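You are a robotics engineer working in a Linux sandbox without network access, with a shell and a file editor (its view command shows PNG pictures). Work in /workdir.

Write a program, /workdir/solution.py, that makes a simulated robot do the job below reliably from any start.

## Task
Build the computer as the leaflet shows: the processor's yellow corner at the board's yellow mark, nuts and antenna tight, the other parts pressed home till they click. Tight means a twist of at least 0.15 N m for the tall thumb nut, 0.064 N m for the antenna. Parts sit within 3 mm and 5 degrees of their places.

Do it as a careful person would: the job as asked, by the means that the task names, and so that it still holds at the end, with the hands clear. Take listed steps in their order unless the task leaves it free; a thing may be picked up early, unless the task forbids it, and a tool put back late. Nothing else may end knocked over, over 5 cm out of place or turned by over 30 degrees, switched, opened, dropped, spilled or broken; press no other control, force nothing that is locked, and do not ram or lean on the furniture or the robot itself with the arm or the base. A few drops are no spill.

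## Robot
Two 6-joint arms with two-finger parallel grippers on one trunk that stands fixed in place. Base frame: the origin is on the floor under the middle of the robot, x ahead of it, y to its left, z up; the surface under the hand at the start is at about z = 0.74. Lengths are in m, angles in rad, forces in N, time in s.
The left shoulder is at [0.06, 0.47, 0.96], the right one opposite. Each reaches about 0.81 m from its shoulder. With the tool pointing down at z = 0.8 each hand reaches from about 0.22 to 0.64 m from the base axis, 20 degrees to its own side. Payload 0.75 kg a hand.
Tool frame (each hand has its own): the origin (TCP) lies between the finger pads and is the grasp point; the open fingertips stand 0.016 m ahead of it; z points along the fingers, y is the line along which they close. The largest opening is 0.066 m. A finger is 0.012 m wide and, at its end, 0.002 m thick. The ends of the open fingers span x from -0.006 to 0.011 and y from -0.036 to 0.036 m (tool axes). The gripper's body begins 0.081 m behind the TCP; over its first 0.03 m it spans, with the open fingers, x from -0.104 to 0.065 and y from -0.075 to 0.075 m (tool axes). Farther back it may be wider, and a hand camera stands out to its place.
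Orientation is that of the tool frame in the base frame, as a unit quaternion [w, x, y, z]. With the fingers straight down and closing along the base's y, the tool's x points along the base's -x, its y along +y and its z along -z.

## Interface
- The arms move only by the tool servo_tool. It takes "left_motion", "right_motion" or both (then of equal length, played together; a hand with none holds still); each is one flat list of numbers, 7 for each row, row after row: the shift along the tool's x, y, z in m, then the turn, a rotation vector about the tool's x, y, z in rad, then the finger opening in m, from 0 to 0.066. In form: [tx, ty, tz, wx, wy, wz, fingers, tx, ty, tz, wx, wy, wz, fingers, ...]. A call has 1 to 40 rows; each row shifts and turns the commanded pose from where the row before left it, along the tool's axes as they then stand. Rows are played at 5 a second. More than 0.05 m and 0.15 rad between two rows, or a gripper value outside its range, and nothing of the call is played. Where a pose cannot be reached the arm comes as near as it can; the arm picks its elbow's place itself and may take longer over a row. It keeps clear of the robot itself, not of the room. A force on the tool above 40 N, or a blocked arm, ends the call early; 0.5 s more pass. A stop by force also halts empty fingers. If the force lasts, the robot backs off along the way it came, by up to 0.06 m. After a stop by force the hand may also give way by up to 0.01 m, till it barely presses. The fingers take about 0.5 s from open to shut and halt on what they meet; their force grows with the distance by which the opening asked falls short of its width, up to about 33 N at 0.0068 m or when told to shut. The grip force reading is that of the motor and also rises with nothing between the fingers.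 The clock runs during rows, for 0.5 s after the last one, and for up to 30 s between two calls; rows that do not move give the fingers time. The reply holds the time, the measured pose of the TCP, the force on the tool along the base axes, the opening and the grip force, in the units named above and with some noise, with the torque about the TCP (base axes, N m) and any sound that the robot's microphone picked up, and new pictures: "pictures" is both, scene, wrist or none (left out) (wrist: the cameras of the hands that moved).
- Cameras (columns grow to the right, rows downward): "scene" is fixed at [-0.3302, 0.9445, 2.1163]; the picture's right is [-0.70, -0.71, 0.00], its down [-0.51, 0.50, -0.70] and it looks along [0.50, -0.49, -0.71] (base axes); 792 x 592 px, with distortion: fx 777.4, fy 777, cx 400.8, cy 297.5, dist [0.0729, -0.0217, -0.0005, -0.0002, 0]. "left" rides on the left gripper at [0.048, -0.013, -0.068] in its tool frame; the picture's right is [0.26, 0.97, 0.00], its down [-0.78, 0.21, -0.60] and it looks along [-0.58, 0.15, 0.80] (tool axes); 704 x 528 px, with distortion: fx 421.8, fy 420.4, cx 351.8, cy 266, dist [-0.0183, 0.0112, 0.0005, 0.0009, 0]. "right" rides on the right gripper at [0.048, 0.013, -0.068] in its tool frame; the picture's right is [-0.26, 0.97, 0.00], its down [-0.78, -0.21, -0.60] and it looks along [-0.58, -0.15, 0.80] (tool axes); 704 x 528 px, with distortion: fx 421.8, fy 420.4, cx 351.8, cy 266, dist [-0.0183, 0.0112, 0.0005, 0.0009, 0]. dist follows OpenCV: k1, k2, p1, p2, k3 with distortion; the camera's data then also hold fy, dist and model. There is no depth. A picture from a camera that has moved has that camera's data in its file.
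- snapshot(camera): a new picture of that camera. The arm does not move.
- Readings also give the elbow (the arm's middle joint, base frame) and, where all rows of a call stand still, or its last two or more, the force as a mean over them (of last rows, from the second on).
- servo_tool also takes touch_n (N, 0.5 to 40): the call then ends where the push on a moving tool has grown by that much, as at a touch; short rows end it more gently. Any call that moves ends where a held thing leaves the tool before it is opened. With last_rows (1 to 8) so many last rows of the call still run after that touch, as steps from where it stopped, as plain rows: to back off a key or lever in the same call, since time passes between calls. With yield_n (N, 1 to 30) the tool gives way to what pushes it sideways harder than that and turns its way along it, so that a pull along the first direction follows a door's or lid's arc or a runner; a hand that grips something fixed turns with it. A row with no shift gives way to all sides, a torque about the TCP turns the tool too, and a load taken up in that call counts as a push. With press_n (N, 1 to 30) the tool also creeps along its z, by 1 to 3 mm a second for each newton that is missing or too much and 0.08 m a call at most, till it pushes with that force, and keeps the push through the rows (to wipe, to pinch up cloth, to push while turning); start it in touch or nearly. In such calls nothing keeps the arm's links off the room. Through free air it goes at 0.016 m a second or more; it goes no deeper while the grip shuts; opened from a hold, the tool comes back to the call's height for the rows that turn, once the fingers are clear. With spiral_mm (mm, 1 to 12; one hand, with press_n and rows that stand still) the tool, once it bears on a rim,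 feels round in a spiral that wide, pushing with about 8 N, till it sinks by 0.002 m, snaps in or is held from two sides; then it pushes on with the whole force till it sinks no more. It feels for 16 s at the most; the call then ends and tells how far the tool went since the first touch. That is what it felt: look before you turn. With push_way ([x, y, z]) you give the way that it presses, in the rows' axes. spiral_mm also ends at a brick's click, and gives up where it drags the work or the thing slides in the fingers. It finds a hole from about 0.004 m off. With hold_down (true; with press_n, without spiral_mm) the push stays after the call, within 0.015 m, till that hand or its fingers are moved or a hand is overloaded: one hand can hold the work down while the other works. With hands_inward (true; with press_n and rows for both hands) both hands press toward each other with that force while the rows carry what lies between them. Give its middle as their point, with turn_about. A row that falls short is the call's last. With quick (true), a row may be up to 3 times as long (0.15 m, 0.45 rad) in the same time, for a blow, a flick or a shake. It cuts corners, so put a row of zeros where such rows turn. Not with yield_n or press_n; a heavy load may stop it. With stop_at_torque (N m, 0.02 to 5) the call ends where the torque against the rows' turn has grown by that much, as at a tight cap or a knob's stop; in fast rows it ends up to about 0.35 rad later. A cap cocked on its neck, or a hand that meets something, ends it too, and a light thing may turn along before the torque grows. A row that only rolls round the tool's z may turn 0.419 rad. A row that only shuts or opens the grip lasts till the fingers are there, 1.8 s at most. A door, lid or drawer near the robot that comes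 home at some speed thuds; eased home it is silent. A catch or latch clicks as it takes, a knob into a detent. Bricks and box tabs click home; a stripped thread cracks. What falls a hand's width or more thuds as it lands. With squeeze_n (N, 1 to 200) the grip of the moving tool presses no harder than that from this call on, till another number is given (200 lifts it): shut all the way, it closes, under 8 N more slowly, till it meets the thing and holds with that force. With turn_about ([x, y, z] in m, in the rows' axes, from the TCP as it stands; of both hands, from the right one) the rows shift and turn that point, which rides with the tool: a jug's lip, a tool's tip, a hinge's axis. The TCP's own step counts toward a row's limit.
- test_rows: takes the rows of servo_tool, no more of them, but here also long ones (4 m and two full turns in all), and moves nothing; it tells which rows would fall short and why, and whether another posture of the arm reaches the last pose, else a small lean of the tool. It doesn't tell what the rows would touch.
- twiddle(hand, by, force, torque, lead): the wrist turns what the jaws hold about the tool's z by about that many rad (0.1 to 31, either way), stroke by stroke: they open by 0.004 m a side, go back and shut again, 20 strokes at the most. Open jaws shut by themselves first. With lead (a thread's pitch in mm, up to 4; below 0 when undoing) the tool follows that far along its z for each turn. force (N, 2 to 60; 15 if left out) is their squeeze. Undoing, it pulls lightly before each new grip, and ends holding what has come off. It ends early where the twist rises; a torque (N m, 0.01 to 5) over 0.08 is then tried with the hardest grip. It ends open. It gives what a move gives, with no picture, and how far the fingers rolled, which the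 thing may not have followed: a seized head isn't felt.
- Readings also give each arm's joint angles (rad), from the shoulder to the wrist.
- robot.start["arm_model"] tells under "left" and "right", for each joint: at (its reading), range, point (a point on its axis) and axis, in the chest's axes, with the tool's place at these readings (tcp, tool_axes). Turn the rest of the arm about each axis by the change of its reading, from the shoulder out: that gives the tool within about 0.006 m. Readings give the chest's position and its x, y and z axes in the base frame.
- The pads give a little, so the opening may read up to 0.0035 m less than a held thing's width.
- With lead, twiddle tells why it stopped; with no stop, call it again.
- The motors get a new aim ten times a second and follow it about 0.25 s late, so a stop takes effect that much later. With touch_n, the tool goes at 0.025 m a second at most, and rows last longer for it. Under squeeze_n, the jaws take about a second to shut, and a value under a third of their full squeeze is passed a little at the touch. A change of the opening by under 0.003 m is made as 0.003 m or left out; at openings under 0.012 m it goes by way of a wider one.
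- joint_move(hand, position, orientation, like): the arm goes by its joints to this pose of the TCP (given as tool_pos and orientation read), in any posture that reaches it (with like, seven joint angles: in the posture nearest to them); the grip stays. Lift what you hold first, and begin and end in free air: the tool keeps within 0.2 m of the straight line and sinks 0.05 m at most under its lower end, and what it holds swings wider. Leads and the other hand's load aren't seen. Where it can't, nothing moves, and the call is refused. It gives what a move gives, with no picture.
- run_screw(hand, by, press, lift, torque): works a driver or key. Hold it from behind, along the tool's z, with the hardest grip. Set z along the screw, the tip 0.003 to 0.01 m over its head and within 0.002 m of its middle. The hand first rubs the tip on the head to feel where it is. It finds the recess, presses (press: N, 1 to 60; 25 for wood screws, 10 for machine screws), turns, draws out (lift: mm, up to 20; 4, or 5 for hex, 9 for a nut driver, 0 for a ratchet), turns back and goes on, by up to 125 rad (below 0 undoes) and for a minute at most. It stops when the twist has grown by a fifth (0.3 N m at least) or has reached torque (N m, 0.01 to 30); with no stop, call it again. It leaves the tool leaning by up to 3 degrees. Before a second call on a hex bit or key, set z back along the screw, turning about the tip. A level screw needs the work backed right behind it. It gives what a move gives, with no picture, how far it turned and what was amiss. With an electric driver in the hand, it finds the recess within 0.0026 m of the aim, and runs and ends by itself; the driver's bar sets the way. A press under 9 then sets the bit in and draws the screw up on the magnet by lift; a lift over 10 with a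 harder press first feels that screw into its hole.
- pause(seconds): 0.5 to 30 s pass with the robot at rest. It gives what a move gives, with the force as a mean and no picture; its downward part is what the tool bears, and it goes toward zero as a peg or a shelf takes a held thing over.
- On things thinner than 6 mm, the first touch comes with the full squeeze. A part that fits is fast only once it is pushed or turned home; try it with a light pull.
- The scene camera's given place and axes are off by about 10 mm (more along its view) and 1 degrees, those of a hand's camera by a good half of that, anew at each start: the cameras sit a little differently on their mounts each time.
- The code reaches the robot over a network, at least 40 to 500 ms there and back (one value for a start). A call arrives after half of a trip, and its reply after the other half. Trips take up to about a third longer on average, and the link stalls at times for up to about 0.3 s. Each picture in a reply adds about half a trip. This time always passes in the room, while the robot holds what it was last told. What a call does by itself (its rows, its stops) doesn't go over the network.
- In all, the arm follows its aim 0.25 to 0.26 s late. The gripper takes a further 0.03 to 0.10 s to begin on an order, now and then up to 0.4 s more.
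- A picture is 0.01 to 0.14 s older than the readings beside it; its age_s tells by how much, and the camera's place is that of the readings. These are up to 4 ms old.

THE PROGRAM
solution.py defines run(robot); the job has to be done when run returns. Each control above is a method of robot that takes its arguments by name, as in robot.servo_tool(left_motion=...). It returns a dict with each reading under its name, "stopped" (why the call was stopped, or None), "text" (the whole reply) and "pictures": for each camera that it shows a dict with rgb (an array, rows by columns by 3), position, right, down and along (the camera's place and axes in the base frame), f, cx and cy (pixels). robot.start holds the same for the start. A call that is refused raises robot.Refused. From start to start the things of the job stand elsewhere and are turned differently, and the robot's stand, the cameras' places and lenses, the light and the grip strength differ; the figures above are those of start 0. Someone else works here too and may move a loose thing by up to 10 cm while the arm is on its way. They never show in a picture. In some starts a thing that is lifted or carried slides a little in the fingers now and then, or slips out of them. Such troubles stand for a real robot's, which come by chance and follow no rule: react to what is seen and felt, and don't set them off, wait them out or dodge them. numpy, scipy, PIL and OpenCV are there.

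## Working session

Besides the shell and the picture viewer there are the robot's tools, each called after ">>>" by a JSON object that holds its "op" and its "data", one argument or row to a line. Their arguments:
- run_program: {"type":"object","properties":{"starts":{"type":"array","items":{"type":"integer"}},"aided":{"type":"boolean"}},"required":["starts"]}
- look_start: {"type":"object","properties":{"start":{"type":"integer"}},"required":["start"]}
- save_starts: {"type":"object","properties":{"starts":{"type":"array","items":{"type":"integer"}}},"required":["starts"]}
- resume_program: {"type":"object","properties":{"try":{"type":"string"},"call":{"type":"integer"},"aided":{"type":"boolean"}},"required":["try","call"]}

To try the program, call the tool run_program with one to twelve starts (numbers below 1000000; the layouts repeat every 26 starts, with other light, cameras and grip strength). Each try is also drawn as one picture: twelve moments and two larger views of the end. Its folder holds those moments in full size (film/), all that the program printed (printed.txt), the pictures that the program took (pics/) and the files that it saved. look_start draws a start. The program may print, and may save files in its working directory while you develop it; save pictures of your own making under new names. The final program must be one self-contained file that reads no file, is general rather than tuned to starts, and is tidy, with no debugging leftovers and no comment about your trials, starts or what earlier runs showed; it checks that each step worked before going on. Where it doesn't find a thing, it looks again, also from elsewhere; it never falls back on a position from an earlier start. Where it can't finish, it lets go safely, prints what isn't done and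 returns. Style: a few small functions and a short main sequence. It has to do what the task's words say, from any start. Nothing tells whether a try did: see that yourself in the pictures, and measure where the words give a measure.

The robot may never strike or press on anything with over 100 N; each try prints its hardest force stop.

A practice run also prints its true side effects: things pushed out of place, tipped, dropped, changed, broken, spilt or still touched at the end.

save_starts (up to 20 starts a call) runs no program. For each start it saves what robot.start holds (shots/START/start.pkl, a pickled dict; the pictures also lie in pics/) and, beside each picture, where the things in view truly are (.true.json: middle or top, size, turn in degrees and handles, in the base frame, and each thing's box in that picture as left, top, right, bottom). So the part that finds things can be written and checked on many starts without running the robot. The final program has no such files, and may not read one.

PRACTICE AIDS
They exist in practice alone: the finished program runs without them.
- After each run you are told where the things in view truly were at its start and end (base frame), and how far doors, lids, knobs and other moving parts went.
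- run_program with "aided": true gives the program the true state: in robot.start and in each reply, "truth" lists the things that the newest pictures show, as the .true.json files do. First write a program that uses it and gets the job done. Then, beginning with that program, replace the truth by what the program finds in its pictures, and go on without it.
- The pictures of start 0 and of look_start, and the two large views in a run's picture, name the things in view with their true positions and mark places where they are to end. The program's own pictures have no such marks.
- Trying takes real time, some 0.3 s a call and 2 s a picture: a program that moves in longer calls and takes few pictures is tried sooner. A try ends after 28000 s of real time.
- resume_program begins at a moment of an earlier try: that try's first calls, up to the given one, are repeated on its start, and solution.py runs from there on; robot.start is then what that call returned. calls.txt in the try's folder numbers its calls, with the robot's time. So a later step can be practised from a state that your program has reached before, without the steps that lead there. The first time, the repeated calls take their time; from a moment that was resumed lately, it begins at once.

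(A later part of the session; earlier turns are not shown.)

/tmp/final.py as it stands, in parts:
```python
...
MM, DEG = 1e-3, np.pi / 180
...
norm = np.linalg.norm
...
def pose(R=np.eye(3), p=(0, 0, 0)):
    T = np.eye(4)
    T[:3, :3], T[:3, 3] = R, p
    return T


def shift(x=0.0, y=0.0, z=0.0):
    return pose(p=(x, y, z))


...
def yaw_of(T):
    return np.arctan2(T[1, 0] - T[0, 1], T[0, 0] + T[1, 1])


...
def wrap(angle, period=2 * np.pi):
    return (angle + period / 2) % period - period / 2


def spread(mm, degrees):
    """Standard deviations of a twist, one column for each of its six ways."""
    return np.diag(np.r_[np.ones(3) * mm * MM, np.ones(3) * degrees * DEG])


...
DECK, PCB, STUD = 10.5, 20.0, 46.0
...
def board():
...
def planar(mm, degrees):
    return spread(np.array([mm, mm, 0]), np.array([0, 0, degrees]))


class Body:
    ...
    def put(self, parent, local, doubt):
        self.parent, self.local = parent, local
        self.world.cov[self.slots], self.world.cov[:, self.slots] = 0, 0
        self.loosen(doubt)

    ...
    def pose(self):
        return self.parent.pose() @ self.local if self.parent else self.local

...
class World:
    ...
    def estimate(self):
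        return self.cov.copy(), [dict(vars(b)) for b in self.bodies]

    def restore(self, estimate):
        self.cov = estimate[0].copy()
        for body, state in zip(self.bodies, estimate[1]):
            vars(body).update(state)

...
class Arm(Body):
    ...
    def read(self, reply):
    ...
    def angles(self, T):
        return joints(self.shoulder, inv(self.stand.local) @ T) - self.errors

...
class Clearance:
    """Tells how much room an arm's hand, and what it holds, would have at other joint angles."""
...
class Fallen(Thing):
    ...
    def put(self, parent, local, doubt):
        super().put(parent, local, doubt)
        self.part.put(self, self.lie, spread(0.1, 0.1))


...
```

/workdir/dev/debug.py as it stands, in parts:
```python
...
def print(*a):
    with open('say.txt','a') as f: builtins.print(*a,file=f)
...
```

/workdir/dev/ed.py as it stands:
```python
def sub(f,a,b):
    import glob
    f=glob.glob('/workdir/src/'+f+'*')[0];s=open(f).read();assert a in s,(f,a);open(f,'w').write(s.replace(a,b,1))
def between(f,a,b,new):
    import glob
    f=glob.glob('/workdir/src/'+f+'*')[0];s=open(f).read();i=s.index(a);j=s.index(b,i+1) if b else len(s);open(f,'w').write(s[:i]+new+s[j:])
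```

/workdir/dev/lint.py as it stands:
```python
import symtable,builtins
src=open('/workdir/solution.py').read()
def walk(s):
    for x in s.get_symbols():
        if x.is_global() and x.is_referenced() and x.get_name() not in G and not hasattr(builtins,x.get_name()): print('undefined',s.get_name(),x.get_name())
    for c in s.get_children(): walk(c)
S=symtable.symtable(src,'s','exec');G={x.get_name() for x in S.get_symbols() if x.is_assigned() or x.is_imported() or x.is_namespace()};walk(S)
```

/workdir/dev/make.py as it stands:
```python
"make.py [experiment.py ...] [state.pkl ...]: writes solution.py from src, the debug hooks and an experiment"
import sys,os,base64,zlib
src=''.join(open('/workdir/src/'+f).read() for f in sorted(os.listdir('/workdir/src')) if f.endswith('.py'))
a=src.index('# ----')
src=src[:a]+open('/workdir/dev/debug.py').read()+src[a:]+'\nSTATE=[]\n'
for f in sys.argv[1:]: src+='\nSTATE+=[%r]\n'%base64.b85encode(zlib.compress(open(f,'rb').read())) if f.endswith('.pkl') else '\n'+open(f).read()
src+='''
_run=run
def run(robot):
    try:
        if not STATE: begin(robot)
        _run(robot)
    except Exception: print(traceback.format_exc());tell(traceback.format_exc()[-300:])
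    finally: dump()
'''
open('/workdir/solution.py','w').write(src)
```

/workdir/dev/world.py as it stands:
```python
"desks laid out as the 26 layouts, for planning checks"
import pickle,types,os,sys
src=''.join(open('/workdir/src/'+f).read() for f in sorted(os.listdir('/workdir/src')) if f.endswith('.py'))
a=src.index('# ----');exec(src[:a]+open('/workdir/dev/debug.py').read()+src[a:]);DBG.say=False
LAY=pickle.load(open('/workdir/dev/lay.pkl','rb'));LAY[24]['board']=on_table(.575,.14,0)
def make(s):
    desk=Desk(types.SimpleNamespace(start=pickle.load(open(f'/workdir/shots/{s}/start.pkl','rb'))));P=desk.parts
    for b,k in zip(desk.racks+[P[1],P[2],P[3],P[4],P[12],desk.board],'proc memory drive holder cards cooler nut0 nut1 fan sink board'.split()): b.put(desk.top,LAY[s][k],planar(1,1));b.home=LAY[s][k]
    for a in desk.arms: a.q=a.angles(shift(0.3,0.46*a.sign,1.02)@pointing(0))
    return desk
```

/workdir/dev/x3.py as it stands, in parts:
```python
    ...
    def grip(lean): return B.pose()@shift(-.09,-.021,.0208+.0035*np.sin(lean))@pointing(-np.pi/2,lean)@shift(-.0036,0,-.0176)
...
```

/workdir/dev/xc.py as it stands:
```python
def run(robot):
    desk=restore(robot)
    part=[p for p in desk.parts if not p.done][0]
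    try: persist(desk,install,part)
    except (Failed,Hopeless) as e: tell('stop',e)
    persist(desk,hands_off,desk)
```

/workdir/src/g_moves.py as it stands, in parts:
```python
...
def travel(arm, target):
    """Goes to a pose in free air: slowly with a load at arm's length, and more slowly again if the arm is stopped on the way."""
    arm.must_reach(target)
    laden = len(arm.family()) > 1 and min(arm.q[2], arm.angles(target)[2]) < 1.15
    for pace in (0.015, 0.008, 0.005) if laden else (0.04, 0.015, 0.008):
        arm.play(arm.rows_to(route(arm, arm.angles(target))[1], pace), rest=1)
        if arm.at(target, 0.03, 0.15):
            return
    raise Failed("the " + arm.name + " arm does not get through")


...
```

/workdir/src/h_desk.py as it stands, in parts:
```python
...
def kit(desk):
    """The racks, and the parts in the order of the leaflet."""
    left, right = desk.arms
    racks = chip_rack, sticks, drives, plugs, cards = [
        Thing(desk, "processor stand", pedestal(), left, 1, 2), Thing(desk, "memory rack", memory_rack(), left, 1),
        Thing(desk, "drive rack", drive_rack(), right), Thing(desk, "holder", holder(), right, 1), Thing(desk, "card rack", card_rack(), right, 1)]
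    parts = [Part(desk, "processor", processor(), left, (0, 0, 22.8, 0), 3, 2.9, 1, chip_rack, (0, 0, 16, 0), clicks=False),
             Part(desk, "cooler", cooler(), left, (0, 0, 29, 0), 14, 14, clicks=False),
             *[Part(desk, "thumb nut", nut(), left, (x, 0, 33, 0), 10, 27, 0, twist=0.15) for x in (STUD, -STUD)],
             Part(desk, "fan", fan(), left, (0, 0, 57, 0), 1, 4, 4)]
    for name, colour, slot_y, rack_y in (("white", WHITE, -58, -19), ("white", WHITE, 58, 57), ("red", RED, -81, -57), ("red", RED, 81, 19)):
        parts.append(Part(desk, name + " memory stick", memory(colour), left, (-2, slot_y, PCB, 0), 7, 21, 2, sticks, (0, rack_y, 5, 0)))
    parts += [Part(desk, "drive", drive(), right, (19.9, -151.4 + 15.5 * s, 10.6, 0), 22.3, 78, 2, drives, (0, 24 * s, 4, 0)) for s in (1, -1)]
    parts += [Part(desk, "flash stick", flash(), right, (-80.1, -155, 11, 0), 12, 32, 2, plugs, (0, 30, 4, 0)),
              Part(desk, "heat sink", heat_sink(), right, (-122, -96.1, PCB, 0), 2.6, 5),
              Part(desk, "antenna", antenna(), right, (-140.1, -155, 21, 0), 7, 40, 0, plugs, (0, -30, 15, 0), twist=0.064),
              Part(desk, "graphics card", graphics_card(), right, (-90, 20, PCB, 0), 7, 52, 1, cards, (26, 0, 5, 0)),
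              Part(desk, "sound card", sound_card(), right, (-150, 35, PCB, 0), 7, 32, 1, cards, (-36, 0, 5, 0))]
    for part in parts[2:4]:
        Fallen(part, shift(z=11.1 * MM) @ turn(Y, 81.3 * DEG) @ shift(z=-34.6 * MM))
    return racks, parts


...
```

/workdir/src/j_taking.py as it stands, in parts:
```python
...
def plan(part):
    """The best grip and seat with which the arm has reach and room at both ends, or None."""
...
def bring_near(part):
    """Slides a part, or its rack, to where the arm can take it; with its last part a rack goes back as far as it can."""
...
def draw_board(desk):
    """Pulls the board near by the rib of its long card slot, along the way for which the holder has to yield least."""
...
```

```bash
cd /workdir && cat dev/plans.py; cat dev/state.py; grep -h "plan \[" runs/052_start*/say.txt | awk '{print}' | wc -l; for f in runs/052_start*/say.txt runs/046_start*/say.txt; do awk -v F=$f '/===== graphics/{f=1} /===== sound/{f=0} f&&/ plan \[/{print F,$0}' $f; done | sed 's/runs.//; s/.say.txt//' | cut -c1-200
```

```text
"offline plan check over layouts"
import sys
exec(open('/workdir/dev/world.py').read())
def slide(thing,goal,handle,grip,width,skew=0.):
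    out.append('[%s %d %s]'%(thing.name[:6],norm((goal-thing.home)[:2,3])*1e3,round(wrap(yaw_of(goal)-yaw_of(thing.home))/DEG)));thing.put(thing.world.top,goal,planar(1,1))
def park(arm): pass
import builtins
for s in map(int,sys.argv[1:]):
    desk=make(s);out=[]
    try: draw_board(desk)
    except Failed as e: out.append('FAIL '+str(e))
    for p in desk.parts:
        try:
            bring_near(p);f=plan(p)
            if not f: out.append('NOPLAN '+p.name)
            else: out.append('%d'%round(np.arccos(-f[0][2,2])/DEG));p.seat=f[1]
        except Failed as e: out.append('FAIL '+str(e))
        p.put(desk.board,p.seat,spread(1,1))
    builtins.print(s,*out,'| astray',[round(float(astray(r,r.pose())),1) for r in desk.racks])
"load(run,start,call): a desk as it was kept"
import pickle,types,os,sys,base64,zlib,builtins,glob
src=''.join(open('/workdir/src/'+f).read() for f in sorted(os.listdir('/workdir/src')) if f.endswith('.py'))
a=src.index('# ----');exec(src[:a]+open('/workdir/dev/debug.py').read()+src[a:]);DBG.say=False
print=builtins.print
def load(run,start,call):
    global STATE
    f=f'/workdir/runs/{run:03d}_start{start}/k{call}.pkl'
    STATE=[base64.b85encode(zlib.compress(open(f,'rb').read()))]
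    return restore(types.SimpleNamespace(start={'left_joint angles':np.zeros(7),'right_joint angles':np.zeros(7)}))
180
052_start208    . plan [-12.5  -9.9  70.5  35.2 -35.2  84.9] 0.0 [ 0.1   0.92  1.13  0.91  0.84 -1.47] [ 0.96  0.84  1.23  0.87  0.6  -1.22]
052_start211    . plan [-12.5  -7.1  71.3  27.4 -27.4  86.9] 0.0 [ 0.11  0.88  1.13  0.76  1.04 -1.64] [ 1.02  0.67  1.48  0.69  0.54 -1.06]
052_start212    . plan [-12.5  -8.6  71.   31.3 -31.3  86. ] 0.0 [ 0.17  0.9   1.13  0.77  0.93 -1.56] [ 1.02  0.83  1.21  0.64  0.58 -1.04]
052_start215    . plan [-12.5  -7.1  71.3  27.4 -27.4  86.9] 0.0 [ 0.12  0.86  1.17  0.76  1.   -1.5 ] [ 1.    0.86  1.12  0.56  0.71 -0.81]
052_start216    . plan [-12.5 -11.2  69.9  39.  -39.   83.7] 0.0 [ 0.16  0.92  1.19  1.1   0.82 -1.67] [ 1.03  0.94  1.09  0.96  0.55 -1.24]
052_start218    . plan [-12.5  -8.6  71.   31.3 -31.3  86. ] 0.0 [ 0.21  0.9   1.13  0.82  0.96 -1.55] [ 1.14  0.95  0.97  0.45  0.62 -0.66]
052_start223    . plan [-12.5 -13.4  68.2  46.7 -46.7  80.9] 0.0 [ 0.06  0.99  1.16  1.48  0.58 -1.84] [ 0.98  0.66  1.8   2.02  0.59 -2.43]
052_start224    . plan [-12.5  -9.9  70.5  35.2 -35.2  84.9] 0.0 [ 0.22  0.93  1.12  0.84  0.85 -1.56] [ 1.1   0.95  1.02  0.62  0.53 -0.97]
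052_start226    . plan [-12.5  -9.9  70.5  35.2 -35.2  84.9] 0.0 [ 0.16  0.92  1.13  0.87  0.74 -1.56] [ 1.02  0.8   1.32  0.86  0.48 -1.35]
052_start228    . plan [-12.5  -8.6  71.   31.3 -31.3  86. ] 0.0 [ 0.22  0.9   1.12  0.81  0.89 -1.48] [ 1.02  0.84  1.19  0.64  0.55 -0.93]
052_start231    . plan [-12.5  -9.9  70.5  35.2 -35.2  84.9] 0.0 [ 0.02  0.91  1.14  1.01  0.75 -1.48] [ 1.01  0.71  1.48  1.11  0.37 -1.32]
046_start43    . plan [-12.5  -8.6  71.   31.3 -31.3  86. ] 0.0 [ 0.15  0.93  1.07  0.8   0.97 -1.45] [ 1.    0.86  1.16  0.67  0.67 -0.99]
046_start45    . plan [-12.5  -9.9  70.5  35.2 -35.2  84.9] 0.0 [ 0.18  0.94  1.1   0.86  0.99 -1.67] [ 1.07  0.97  0.99  0.65  0.6  -1.  ]
046_start48    . plan [-12.5 -11.2  69.9  39.  -39.   83.7] 0.0 [ 0.28  0.96  1.1   1.03  0.68 -1.5 ] [ 1.05  0.93  1.11  0.94  0.55 -1.29]
046_start51    . plan [-12.5  -9.9  70.5  35.2 -35.2  84.9] 0.0 [ 0.2   0.93  1.11  0.87  0.93 -1.56] [ 1.07  0.96  1.    0.66  0.6  -0.95]
046_start53    . plan [-12.5  -9.9  70.5  35.2 -35.2  84.9] 0.0 [ 0.24  0.97  1.04  0.82  0.89 -1.44] [ 1.09  0.94  1.04  0.63  0.6  -0.95]
046_start54    . plan [-12.5  -8.6  71.   31.3 -31.3  86. ] 0.0 [ 0.13  0.9   1.12  0.78  0.83 -1.37] [ 1.    0.88  1.12  0.63  0.64 -0.97]
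046_start57    . plan [-12.5  -5.7  71.5  23.5 -23.5  87.8] 0.0 [ 0.18  0.91  1.04  0.48  1.08 -1.44] [ 1.11  0.67  1.45  0.35  0.6  -0.76]
046_start58    . plan [-12.5  -7.1  71.3  27.4 -27.4  86.9] 0.0 [ 0.08  0.92  1.06  0.66  1.   -1.43] [ 1.05  0.63  1.55  0.63  0.49 -0.98]
046_start61    . plan [-12.5  -8.6  71.   31.3 -31.3  86. ] 0.0 [ 0.12  0.91  1.12  0.82  0.87 -1.48] [ 0.97  0.85  1.18  0.7   0.62 -1.07]
046_start63    . plan [-12.5  -5.7  71.5  23.5 -23.5  87.8] 0.0 [ 0.1   0.89  1.08  0.5   1.02 -1.38] [ 1.09  0.69  1.41  0.37  0.61 -0.76]
046_start64    . plan [-12.5  -8.6  71.   31.3 -31.3  86. ] 0.0 [ 0.2   0.95  1.03  0.74  0.86 -1.43] [ 1.04  0.8   1.25  0.65  0.5  -1.02]
```

```bash
cd /workdir && cat > dev/plang.py <<'E'
import sys
exec(open('/workdir/dev/world.py').read())
def slide(thing,goal,handle,grip,width,skew=0.):
    out.append('[%s %d %s]'%(thing.name[:6],norm((goal-thing.home)[:2,3])*1e3,round(wrap(yaw_of(goal)-yaw_of(thing.home))/DEG)));thing.put(thing.world.top,goal,planar(1,1))
def park(arm): pass
import builtins
for s in map(int,sys.argv[1:]):
    desk=make(s);out=[]
    draw_board(desk);out=[]
    for p in desk.parts[:14]: p.put(desk.board,p.seat,spread(1,1))
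    e=desk.estimate();p=desk.parts[14]
    for h in (52,44,38):
        desk.restore(e);p.height=h*MM;out.append('|| %d:'%h)
        bring_near(p);f=plan(p)
        if not f: out.append('NOPLAN')
        else:
            room=Clearance(p.arm,[p],p.width+.012)
            out.append('%d'%round(np.arccos(-f[0][2,2])/DEG));out.append(str([round(1e3*room(p.arm.angles(T@f[0]))) for T in (p.pose(),desk.board.pose()@f[1])]))
    builtins.print(s,*out,flush=True)
E
(time python3 dev/plang.py $(seq 0 2 25) > /tmp/a.txt) 2>/tmp/t.txt & python3 dev/plang.py $(seq 1 2 25) > /tmp/b.txt; wait; sort -n /tmp/a.txt /tmp/b.txt; cat /tmp/t.txt
```

```text
0 || 52: [card r 40 -24] 45 [15, 14] || 44: [card r 40 -24] 45 [11, 13] || 38: [card r 40 -24] 45 [9, 9]
1 || 52: [card r 20 -18] 50 [13, 15] || 44: [card r 20 -18] 45 [11, 13] || 38: [card r 20 -18] 45 [9, 9]
2 || 52: [card r 40 -18] 45 [15, 14] || 44: [card r 40 -18] 45 [11, 13] || 38: [card r 40 -18] 40 [9, 9]
3 || 52: [card r 40 -24] 35 [16, 17] || 44: [card r 40 -24] 30 [13, 14] || 38: [card r 40 -24] 30 [13, 10]
4 || 52: [card r 20 -6] 40 [16, 16] || 44: [card r 20 -6] 40 [13, 13] || 38: [card r 20 -6] 40 [9, 9]
5 || 52: [card r 40 -36] 35 [16, 17] || 44: [card r 40 -36] 30 [13, 14] || 38: [card r 40 -36] 30 [13, 10]
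6 || 52: [card r 20 -18] 35 [16, 17] || 44: [card r 20 -18] 35 [13, 14] || 38: [card r 20 -18] 35 [11, 10]
7 || 52: [card r 60 -36] 35 [16, 17] || 44: [card r 60 -36] 35 [13, 14] || 38: [card r 60 -36] 35 [11, 10]
8 || 52: [card r 50 -42] 45 [15, 14] || 44: [card r 50 -42] 45 [11, 13] || 38: [card r 50 -42] 45 [9, 9]
9 || 52: [card r 40 -30] 45 [15, 14] || 44: [card r 40 -30] 45 [11, 13] || 38: [card r 40 -30] 45 [9, 9]
10 || 52: [card r 20 -18] 45 [15, 14] || 44: [card r 20 -18] 45 [11, 13] || 38: [card r 20 -18] 40 [9, 9]
11 || 52: [card r 40 -18] 35 [16, 17] || 44: [card r 40 -18] 35 [13, 14] || 38: [card r 40 -18] 30 [13, 10]
12 || 52: [card r 20 -12] 45 [15, 14] || 44: [card r 20 -12] 45 [11, 13] || 38: [card r 20 -12] 45 [9, 9]
13 || 52: [card r 40 -24] 40 [16, 16] || 44: [card r 40 -24] 40 [13, 13] || 38: [card r 40 -24] 40 [9, 9]
14 || 52: [card r 59 -36] 30 [16, 18] || 44: [card r 59 -36] 30 [13, 14] || 38: [card r 59 -36] 30 [13, 10]
15 || 52: [card r 29 -54] 60 [10, 14] || 44: [card r 29 -54] 60 [6, 10] || 38: [card r 29 -54] 60 [5, 6]
16 || 52: [card r 20 -18] 45 [15, 14] || 44: [card r 20 -18] 45 [11, 13] || 38: [card r 20 -18] 45 [9, 9]
17 || 52: [card r 20 -18] 45 [15, 14] || 44: [card r 20 -18] 40 [13, 13] || 38: [card r 20 -18] 40 [9, 9]
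18 || 52: [card r 36 -24] 50 [13, 15] || 44: [card r 36 -24] 45 [11, 13] || 38: [card r 36 -24] 45 [9, 9]
19 || 52: [card r 40 -18] 45 [15, 14] || 44: [card r 40 -18] 45 [11, 13] || 38: [card r 40 -18] 45 [9, 9]
20 || 52: [card r 20 -18] 45 [15, 14] || 44: [card r 20 -18] 45 [11, 13] || 38: [card r 20 -18] 45 [9, 9]
21 || 52: [card r 36 -30] 45 [15, 14] || 44: [card r 36 -30] 45 [11, 13] || 38: [card r 36 -30] 40 [9, 9]
22 || 52: [card r 20 -12] 50 [13, 15] || 44: [card r 20 -12] 50 [9, 12] || 38: [card r 20 -12] 50 [6, 8]
23 || 52: [card r 59 -36] 55 [13, 14] || 44: [card r 59 -36] 60 [6, 10] || 38: [card r 59 -36] 60 [5, 6]
24 || 52: [card r 20 -12] 45 [15, 14] || 44: [card r 20 -12] 45 [11, 13] || 38: [card r 20 -12] 45 [9, 9]
25 || 52: [card r 40 -36] 45 [15, 14] || 44: [card r 40 -36] 45 [11, 13] || 38: [card r 40 -36] 45 [9, 9]

real	0m37.920s
user	0m37.273s
sys	0m0.101s
```

```bash
cd /workdir && python3 - <<'E'
exec(open('/workdir/dev/ed.py').read())
sub('h','(-90, 20, PCB, 0), 7, 52, 1','(-90, 20, PCB, 0), 7, 42, 1')
sub('g','min(arm.q[2], arm.angles(target)[2]) < 1.15','min(arm.q[2], arm.angles(target)[2]) < 1.3')
E
for r in 034_start36 035_start34 035_start40 043_start92; do echo == $r; head -8 runs/$r/printed.txt | cut -c1-160; done; grep -n "held thing" -B6 -A25 runs/035_start34/say.txt | cut -c1-200 | head -70
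```

```text
== 034_start36
96 mishap I have lost the processor
108 mishap I have lost the processor
793 mishap I have lost the heat sink
1134 mishap I have lost the holder
The computer is built.
calls 1144 pictures 257 clock 2059.3 cpu 127
== 035_start34
117 mishap I have lost the processor
141 mishap the fingers have missed the processor
The computer is built.
calls 1123 pictures 264 clock 2062.2 cpu 118
== 035_start40
225 mishap the fingers have slipped off the thumb nut
255 mishap the fingers have slipped off the thumb nut
283 mishap the fingers have slipped off the thumb nut
314 mishap the fingers have slipped off the thumb nut
344 mishap the fingers have slipped off the thumb nut
375 mishap the fingers have slipped off the thumb nut
SKIP thumb nut the fingers have slipped off the thumb nut
431 mishap the fingers have slipped off the thumb nut
== 043_start92
84 mishap the board has not come along
The computer is built.
calls 1028 pictures 235 clock 2115.4 cpu 123
304-   . at grip [-0.2  0.7 -0.3 -0.  -0.2  0.3]
305-narrow # 112 p [732.9 301.5 778.9] lag [ 0.  4.  2. -7.  0. 12.] F [-10.9   2.5   2.2] gap 35.9
306-   . on ledge [ 0.8  0.6  0.5  0.3 -0.1 -0.5]
307-shut # 115 p [732.8 301.  776. ] lag [-1. 10. -6.  0. 10.  1.] F [-9.6  2.7  5.4] gap 32.8
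308-== kept 116 picked processor t 228.1
309-   . left travel [0.426 0.147 0.812] spare 0.0059 2
310:  ! 117 servo_tool {} stopped in row 5 (left hand): the held thing left the tool; the commanded pose is now the measured one []
311-117 mishap I have lost the processor
312-== kept 117 mishap  t 230.4
313-   . left travel [0.582 0.268 0.992] spare 0.007 1
314-   . fit 124 left board 0.0 0 u 0.0 [0. 0. 0. 0. 0. 0.]
315-   . fit 124 left processor stand 0.67 69 u 2.4 [ 0.1  3.3  0.9  0.2 -0.1  0.2]
316-   . fit 124 left memory rack 0.0 0 u 0.0 [0. 0. 0. 0. 0. 0.]
317-   . fit 124 left drive rack 0.0 0 u 0.0 [0. 0. 0. 0. 0. 0.]
318-   . fit 124 left holder 0.0 0 u 0.0 [0. 0. 0. 0. 0. 0.]
319-   . fit 124 left card rack 0.69 38 u 1.0 [ 1.  -0.8  1.4 -0.1 -0.1  0. ]
320-   . fit 124 left cooler 0.36 432 u 1.7 [-1.6  0.2 -0.1 -0.   0.1 -0.2]
321-   . fit 124 left thumb nut 0.0 0 u 0.0 [0. 0. 0. 0. 0. 0.]
322-   . fit 124 left thumb nut 0.2 10 u 0.2 [-0.2 -0.  -0.  -0.   0.   0. ]
323-   . fit 124 left fan 0.0 0 u 0.7 [ 0.7 -0.1  0.1  0.  -0.  -0. ]
324-   . fit 124 left heat sink 0.0 0 u 0.0 [0. 0. 0. 0. 0. 0.]
325-   . fit 124 left processor 0.95 149 u 0.5 [ 1.1  0.6  0.1 -0.   0.  -3.5]
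326-   . fit 124 left processor 0.88 146 u 0.5 [ 0.5 -1.1  0.   0.   0.  -3.4]
327-   . fit 124 left processor 0.87 148 u 1.5 [ 3.3 -3.1  0.1 -0.  -0.  11.5]
328-   . fit 124 left processor 0.89 145 u 0.5 [-1.1 -0.5  0.   0.  -0.  -3.4]
329-   . recognise processor [(np.float64(0.95), 0.68, array([0.697, 0.266]), 150), (np.float64(0.88), 0.62, array([0.697, 0.266]), -120), (np.float64(0.87), 0.61, array([0.691, 0.266]), 45), (np.floa
330-   . fit 124 left processor 0.95 149 u 0.5 [ 1.1  0.6  0.1 -0.   0.  -3.5]
331-   . yellow [523.884   5.249   1.015   3.661]
332-   . fit 124 left processor 0.96 149 u 0.1 [ 0.   0.   0.1 -0.   0.  -0. ]
333-   . plan [  4.2  -0.   22.5  39.   -0.  175.7] 0.0 [-0.25  1.13  0.75 -0.26  0.83  0.42] [-0.59  0.98  0.96 -0.33  1.54  2.58]
334-   . left travel [0.692 0.268 0.792] spare 0.007 1
335-   . fit 126 left processor 0.66 353 u 1.9 [-0.1 -1.5 -0.2  0.1 -0.   0.1]
```

```bash
cd /workdir && grep "== kept" runs/052_start221/say.txt; python3 dev/make.py dev/xc.py runs/052_start221/k93.pkl && python3 dev/lint.py
```

```text
== kept 40 surveyed  t 96.0
== kept 93 drawn  t 183.6
== kept 107 mishap  t 205.2
== kept 114 mishap  t 215.3
```

>>> {"op": "resume_program", "data": {
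  "try": "052_start221",
  "call": 93,
  "aided": true
}}

```text
start 221: the program ran to its end; ended at 277 s after 51 calls; force stops 0; side effects: none; picture: runs/054_start221/film.png
truly, at the start (base frame, m): processor middle [0.685, 0.243, 0.759], turned -111.0 degrees; cooler middle [0.732, 0.33, 0.754], turned -101.0 degrees; tall thumb nut middle [0.631, 0.393, 0.76], turned -60.0 degrees; tall thumb nut middle [0.61, 0.302, 0.76], turned -124.0 degrees; cooler fan middle [0.776, 0.436, 0.748], turned -95.0 degrees; red memory stick middle [0.498, 0.303, 0.763], turned -86.0 degrees; white memory stick middle [0.495, 0.341, 0.763], turned -86.0 degrees; white memory stick middle [0.501, 0.265, 0.763], turned -86.0 degrees; red memory stick middle [0.504, 0.227, 0.763], turned -86.0 degrees; graphics card middle [0.707, -0.326, 0.782], turned -95.0 degrees; sound card middle [0.658, -0.321, 0.773], turned -95.0 degrees; teal drive middle [0.543, -0.23, 0.794], turned -81.0 degrees; teal drive middle [0.55, -0.278, 0.794], turned -81.0 degrees; purple heat sink middle [0.491, -0.362, 0.748], turned -70.0 degrees; yellow flash stick middle [0.385, -0.131, 0.77], turned -121.0 degrees; antenna middle [0.355, -0.182, 0.801], turned -121.0 degrees
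truly, at the end (base frame, m): processor middle [0.435, 0.072, 0.766], turned -90.0 degrees; cooler middle [0.732, 0.33, 0.754], turned -101.0 degrees; tall thumb nut middle [0.61, 0.302, 0.76], turned -124.0 degrees; cooler fan middle [0.776, 0.436, 0.748], turned -95.0 degrees; red memory stick middle [0.504, 0.227, 0.763], turned -86.0 degrees; graphics card middle [0.707, -0.326, 0.782], turned -95.0 degrees; sound card middle [0.658, -0.321, 0.773], turned -95.0 degrees; teal drive middle [0.543, -0.23, 0.794], turned -81.0 degrees; teal drive middle [0.55, -0.278, 0.794], turned -81.0 degrees; purple heat sink middle [0.491, -0.362, 0.748], turned -70.0 degrees; yellow flash stick middle [0.375, -0.163, 0.77], turned -132.0 degrees; antenna middle [0.335, -0.207, 0.801], turned -131.0 degrees; memory holder middle [0.499, 0.284, 0.75], turned -86.0 degrees; antenna holder middle [0.355, -0.185, 0.751], turned -132.0 degrees; drive holder middle [0.546, -0.254, 0.751], turned -81.0 degrees
calls 144 pictures 14 clock 277.1 cpu 4
```

```bash
cd /workdir && grep -v " fit " runs/054_start221/say.txt | cut -c1-200 | head -40;  grep -v " fit " runs/052_start221/say.txt | awk '/===== proc/{f=1} f' | head -12 | cut -c1-200
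```

```text
   . plan [ -5.7   0.   22.4   0.  -30.    0. ] 0.0 [-0.34  0.99  1.   -0.05  0.62  0.  ] [-0.97  0.73  1.51  0.66  0.71 -1.5 ]
   . left travel [0.677 0.246 0.808] spare 0.007 2
   . at grip [-0.3 -0.2 -0.8 -0.1 -0.5  0.3]
narrow # 107 p [676.2 245.2 780.1] lag [ -0. -25.   1.   6.   0.   2.] F [13.1 -4.  -5.4] gap 36.0
   . on ledge [ 1.5 -1.6 -0.7  0.4  0.1 -0.3]
shut # 109 p [675.  244.9 776.5] lag [-0. 13. -8. 15.  5. -6.] F [-6.7  2.5  4.1] gap 32.8
shut # 110 p [675.  244.9 776.5] lag [-0. 13. -8. 15.  5. -6.] F [-6.   1.5  4.2] gap 32.8
haul # 111 p [674.6 244.4 784.9] lag [ -0. -34.   7.   5.  -2.   2.] F [19.9 -6.7 -6.1] gap 32.8
haul # 112 p [675.2 244.7 800.1] lag [ -0. -35.   6.   7.   1.   3.] F [22.7 -6.6 -4.5] gap 32.8
haul # 113 p [674.9 245.2 812.3] lag [  0. -33.  -2.   5.   7.   6.] F [12.5 -4.4 -7.3] gap 32.8
== kept 113 picked processor t 216.3
   . left travel [0.424 0.072 0.812] spare 0.0069 2
   . watch 15
   . right travel [ 0.428 -0.068  0.876] spare 0.007 1
   . right travel [ 0.428 -0.068  0.876] spare 0.007 1
  > 116 [ 3.3 -3.6 32.5 -0.5 -0.6  0.5] [ 4.4 -2.3 30.4  0.4 -1.8  1. ] 0.69 F [ 0.5 -1.4  3.4] true z 53 [-3.6  1.3 -0.7] 1
  > 118 [ 0.4  0.9  8.2  0.1 -0.4 -0. ] [ 0.4  1.2  7.9  0.1 -0.6 -0. ] 0.63 F [ 0.2 -3.5  3.8] true z 31 [-3.7  0.7 -1.2] 1
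  > 123 [-0.4 -0.7  5.9  0.3  0.2 -0.1] [-0.4 -1.3  6.   0.2 -0.2 -0. ] 0.68 F [-5.5  7.2  1.5] true z 29 [-3.4  0.4 -1.1] 1
  > 128 [-1.   0.5 -0.2  0.  -0.   0.2] [-0.6  0.8 -0.5  0.1 -0.1  0.2] 0.79 F [-3.6  4.3  5.8] true z 23 [-3.6  0.3 -1.5] 0
press 5 # 129 p [422.8  72.3 784.7] lag [  2.  17.  -1. -20.  -1.   9.] F [-3.4  3.7  8.2] gap 32.8
  > 130 [-0.5  0.7 -0.5  0.1 -0.1  0.3] [-0.6  0.8 -0.5  0.2  0.1  0.2] 0.84 F [-2.9  3.8 10.2] true z 23 [-3.5  0.3 -1.6] 0
  > 134 [ 0.4  1.  -0.7  0.1 -0.2  0.3] [ 0.6  0.9 -0.4 -0.  -1.2 -0.1] 0.77 F [ 4.9 -7.  -7.4] true z 23 [-3.4  1.1 -1.5] 0
== kept 134 placed processor t 255.4
   . left travel [0.3  0.46 1.02] spare 0.007 1
   . right travel [ 0.3  -0.46  1.02] spare 0.007 1
calls 144 pictures 14 clock 277.1 cpu 4
   . ===== processor
   . plan [ -5.7   0.   22.4   0.  -30.    0. ] 0.0 [-0.34  0.99  1.   -0.05  0.62  0.  ] [-0.97  0.73  1.51  0.66  0.71 -1.5 ]
   . left travel [0.677 0.246 0.808] spare 0.007 2
   . at grip [-1.4  0.1 -0.3 -0.1 -0.   0.1]
narrow # 104 p [676.4 245.6 779.6] lag [ 0.  5.  1.  2. -1.  0.] F [-2.9  1.1  2.2] gap 36.0
   . on ledge [-2.  -0.8 -0.7  0.2 -0.3 -0.2]
shut # 107 p [677.  245.2 778.6] lag [-1.  9.  5. 10.  5. -5.] F [ 2.9 -1.4  5.7] gap 0.0
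107 mishap the fingers have missed the processor
== kept 107 mishap  t 205.2
   . plan [ -5.7   0.   22.4   0.  -30.    0. ] 0.0 [-0.34  0.99  1.01 -0.05  0.61  0.01] [-0.97  0.73  1.51  0.66  0.71 -1.5 ]
   . left travel [0.676 0.246 0.808] spare 0.0076 1
114 mishap I have lost the processor stand
```

```bash
cd /workdir && cat > dev/xe.py <<'E'
pick0=pick;OFF=[2.6*MM,-2.6*MM]
def pick(part,grip): pick0(part,grip@shift(0,OFF.pop(0)) if OFF else grip)
E
cat dev/xc.py >> dev/xe.py; python3 dev/make.py dev/xe.py runs/052_start221/k93.pkl
```

```text
(no output)
```

>>> {"op": "resume_program", "data": {
  "try": "052_start221",
  "call": 93,
  "aided": true
}}

```text
start 221: the program ran to its end; ended at 277 s after 52 calls; force stops 0; side effects: none; picture: runs/055_start221/film.png
truly, at the start (base frame, m): processor middle [0.685, 0.243, 0.759], turned -111.0 degrees; cooler middle [0.732, 0.33, 0.754], turned -101.0 degrees; tall thumb nut middle [0.631, 0.393, 0.76], turned -60.0 degrees; tall thumb nut middle [0.61, 0.302, 0.76], turned -124.0 degrees; cooler fan middle [0.776, 0.436, 0.748], turned -95.0 degrees; red memory stick middle [0.498, 0.303, 0.763], turned -86.0 degrees; white memory stick middle [0.495, 0.341, 0.763], turned -86.0 degrees; white memory stick middle [0.501, 0.265, 0.763], turned -86.0 degrees; red memory stick middle [0.504, 0.227, 0.763], turned -86.0 degrees; graphics card middle [0.707, -0.326, 0.782], turned -95.0 degrees; sound card middle [0.658, -0.321, 0.773], turned -95.0 degrees; teal drive middle [0.543, -0.23, 0.794], turned -81.0 degrees; teal drive middle [0.55, -0.278, 0.794], turned -81.0 degrees; purple heat sink middle [0.491, -0.362, 0.748], turned -70.0 degrees; yellow flash stick middle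 [0.385, -0.131, 0.77], turned -121.0 degrees; antenna middle [0.355, -0.182, 0.801], turned -121.0 degrees
truly, at the end (base frame, m): processor middle [0.435, 0.071, 0.766], turned -89.0 degrees; cooler middle [0.732, 0.33, 0.754], turned -101.0 degrees; tall thumb nut middle [0.61, 0.302, 0.76], turned -124.0 degrees; cooler fan middle [0.776, 0.436, 0.748], turned -95.0 degrees; red memory stick middle [0.504, 0.227, 0.763], turned -86.0 degrees; graphics card middle [0.707, -0.326, 0.782], turned -95.0 degrees; sound card middle [0.658, -0.321, 0.773], turned -95.0 degrees; teal drive middle [0.543, -0.23, 0.794], turned -81.0 degrees; teal drive middle [0.55, -0.278, 0.794], turned -81.0 degrees; purple heat sink middle [0.491, -0.362, 0.748], turned -70.0 degrees; yellow flash stick middle [0.375, -0.163, 0.77], turned -132.0 degrees; antenna middle [0.335, -0.207, 0.801], turned -131.0 degrees; memory holder middle [0.499, 0.284, 0.75], turned -86.0 degrees; antenna holder middle [0.355, -0.185, 0.751], turned -132.0 degrees; drive holder middle [0.546, -0.254, 0.751], turned -81.0 degrees
calls 145 pictures 14 clock 277.1 cpu 5
```

```bash
cd /workdir && cat runs/055_start221/say.txt | cut -c1-160 | head -70
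```

```text
   . plan [ -5.7   0.   22.4   0.  -30.    0. ] 0.0 [-0.34  0.99  1.   -0.05  0.62  0.  ] [-0.97  0.73  1.51  0.66  0.71 -1.5 ]
   . left travel [0.678 0.248 0.808] spare 0.007 2
   . fit 95 left processor stand 0.47 299 u 2.1 [-1.2  1.2 -1.3  0.   0.2  0.2]
   . fit 95 left processor stand 0.47 299 u 1.6 [-1.3  1.2 -1.2  0.   0.1  0.3]
   . fit 95 left processor 0.44 276 u 0.2 [-0.  -0.   0.  -0.2 -0.  -0. ]
   . fit 95 left processor 0.54 337 u 0.8 [ 0.5 -0.1 -0.4 -3.1 -0.1 -0.1]
   . fit 97 left processor stand 0.43 582 u 1.7 [ 0.2 -0.  -0.5 -0.   0.  -0.1]
   . fit 97 left processor stand 0.49 592 u 0.8 [-0.9 -0.2  0.2  0.  -0.  -2.4]
   . fit 97 left processor 0.59 472 u 2.4 [-0.3 -0.2 -0.   1.6 -0.6 -1.1]
   . fit 97 left processor 0.61 473 u 0.8 [-1.2 -0.1  0.8  2.1 -0.3 -1. ]
   . at grip [ 0.3 -0.2  0.  -0.   0.2  0. ]
narrow # 105 p [677.8 248.3 778.5] lag [ 0.  4. -1.  1. -0.  0.] F [-8.9  2.8  2.6] gap 36.0
   . on ledge [-1.5 -0.4 -1.   0.  -0.2 -0. ]
shut # 107 p [678.8 247.9 778. ] lag [ 1. 10.  6.  1.  1.  2.] F [ 3.8 -1.3  3.4] gap 32.8
shut # 108 p [678.9 247.9 777.8] lag [ 1. 10.  5.  1.  3.  2.] F [ 2.4 -0.7  5.7] gap 32.8
haul # 109 p [678.4 248.2 783.5] lag [ -1. -39.   8.   9.  -0.  -3.] F [12.6 -4.4 -6.7] gap 32.8
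haul # 110 p [680.1 247.5 791.8] lag [ -2. -39.  13.   4.  -3.   1.] F [21.6 -6.5 -7. ] gap 32.8
haul # 111 p [679.  247.8 802.6] lag [ -0. -35.   5.  -3.   8.   5.] F [21.8 -6.4 -6.4] gap 32.8
haul # 112 p [674.9 247.8 807.6] lag [  2. -38.  -8.   2.   7.   7.] F [-3.9  0.7 -7. ] gap 32.8
haul # 113 p [680.6 247.2 816.8] lag [  2. -38.   1.   3.   2.   8.] F [13.5 -4.3 -5.1] gap 32.8
== kept 113 picked processor t 214.9
   . left travel [0.427 0.074 0.813] spare 0.0069 2
   . watch 16
   . right travel [ 0.428 -0.068  0.876] spare 0.007 1
   . right travel [ 0.428 -0.068  0.876] spare 0.007 1
   . fit 116 right board 0.9 900 u 2.0 [ 1.1  0.9  1.4  0.1 -0.2 -0.4]
   . fit 116 left board 0.93 900 u 1.9 [ 0.2 -0.9  0.8 -0.2  0.1 -0.1]
   . fit 116 right processor 0.79 142 u 0.9 [ 0.5 -0.1 -0.5  0.3 -0.6 -0.6]
   . fit 116 left processor 0.5 379 u 1.2 [-0.3  0.2  0.2  0.7  0.1 -0. ]
   . fit 116 right processor 0.77 139 u 0.5 [ 0.6 -0.1 -0.6  0.3 -0.7 -0.8]
   . fit 116 left processor 0.62 387 u 3.6 [-0.   2.5  0.   2.1  0.1  1.3]
  > 116 [ 4.5 -2.  30.2 -0.1 -1.   0.1] [ 4.8 -1.  29.   1.1 -1.5 -0.1] 0.79 F [-1.4  0.8  2.8] true z 50 [-4.4 -1.3 -0.1] 2
   . fit 118 right board 0.89 900 u 1.1 [-0.1  0.3  0.1  0.  -0.   0. ]
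   . fit 118 left board 0.9 900 u 2.7 [ 0.1 -0.5 -0.  -0.1  0.1  0. ]
   . fit 118 right processor 0.66 114 u 0.9 [ 0.2  0.   0.3 -0.1 -0.1 -0.1]
   . fit 118 left processor 0.53 395 u 1.6 [-0.3 -0.  -0.1  0.2 -0.   0.3]
   . fit 118 right processor 0.64 115 u 0.3 [ 0.3 -0.   0.5  0.1 -0.  -0.4]
   . fit 118 left processor 0.65 398 u 4.6 [ 0.3  2.7 -0.8  0.8 -0.5  0.8]
  > 118 [-0.2  0.2  9.   0.2  0.  -0.2] [-0.3  0.6  8.9  0.4 -0.2 -0. ] 0.66 F [ 2.  -3.7  3.7] true z 31 [-4.5 -1.8 -0.2] 1
   . fit 123 right board 0.89 900 u 1.2 [ 0.1  0.3  0.1  0.  -0.  -0.1]
   . fit 123 left board 0.84 900 u 1.8 [ 0.1 -0.2 -0.1  0.   0.1  0. ]
   . fit 123 right processor 0.63 132 u 0.8 [ 0.2  0.   0.3 -0.  -0.2  0. ]
   . fit 123 left processor 0.38 429 u 1.7 [-0.2  0.1 -0.2  0.1 -0.4 -0. ]
   . fit 123 right processor 0.62 131 u 0.5 [ 0.2  0.3  0.5  0.8 -0.2  0.1]
   . fit 123 left processor 0.63 397 u 5.0 [ 0.4  2.4 -1.   0.1 -0.7  0.2]
  > 123 [-0.3  1.8  4.   0.3  0.   0.3] [ 0.1  4.   3.6  1.2 -0.9  0.6] 0.63 F [-4.1  7.2  1.7] true z 26 [-4.   0.5 -0.5] 1
   . fit 129 right board 0.89 900 u 1.0 [ 0.3 -0.1 -0.   0.  -0.  -0.1]
   . fit 129 left board 0.87 900 u 1.0 [-0.1  0.  -0.1 -0.   0.   0.1]
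   . fit 129 right processor 0.77 114 u 1.5 [ 0.7 -0.1 -0.3  0.1 -0.4 -0. ]
   . fit 129 left processor 0.73 382 u 2.1 [-0.1  0.1  0.1 -0.2 -0.7  0.2]
  > 129 [-0.  -0.2  0.1  0.   0.1  0.5] [ 0.4 -0.1 -0.  -0.  -1.1  0.5] 0.77 F [ 1.  -4.4  7.9] true z 23 [-3.5  0.3 -1.1] 0
press 5 # 130 p [426.4  72.2 785.7] lag [  0.  18.  -3. -19.   9.  12.] F [-1.1  2.1  7.3] gap 32.8
   . fit 131 right board 0.89 900 u 0.5 [ 0.   0.1  0.   0.  -0.   0. ]
   . fit 131 left board 0.88 900 u 0.8 [-0.2 -0.  -0.1  0.   0.   0. ]
   . fit 131 right processor 0.77 103 u 0.6 [ 0.3  0.   0.   0.  -0.2 -0. ]
   . fit 131 left processor 0.72 369 u 2.2 [ 0.1  0.2  0.1  0.1 -0.9 -0.2]
  > 131 [ 0.  -0.1 -0.6 -0.4 -0.1  0.2] [ 0.5  0.1 -0.4 -0.1 -1.3 -0.1] 0.77 F [-0.7  2.6  7.5] true z 23 [-3.5  0.5 -1.5] 0
   . fit 135 right board 0.87 900 u 1.6 [-0.   0.3  0.2 -0.  -0.   0. ]
   . fit 135 left board 0.79 900 u 0.4 [ 0.1 -0.  -0.  -0.   0.  -0. ]
   . fit 135 right processor 0.77 154 u 1.1 [-0.5 -0.3  0.4  0.9  0.1  0.1]
   . fit 135 left processor 0.75 481 u 1.5 [ 0.   0.5 -0.  -0.3 -0.  -0. ]
  > 135 [ 0.8  0.7 -0.1 -0.1 -1.3  0.4] [ 0.4  0.8  0.1  0.4 -1.2  0.5] 0.77 F [ 2.4 -0.5 -6.8] true z 23 [-3.6  1.4 -1. ] 0
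== kept 135 placed processor t 255.4
   . left travel [0.3  0.46 1.02] spare 0.007 1
   . right travel [ 0.3  -0.46  1.02] spare 0.007 1
calls 145 pictures 14 clock 277.1 cpu 5
```

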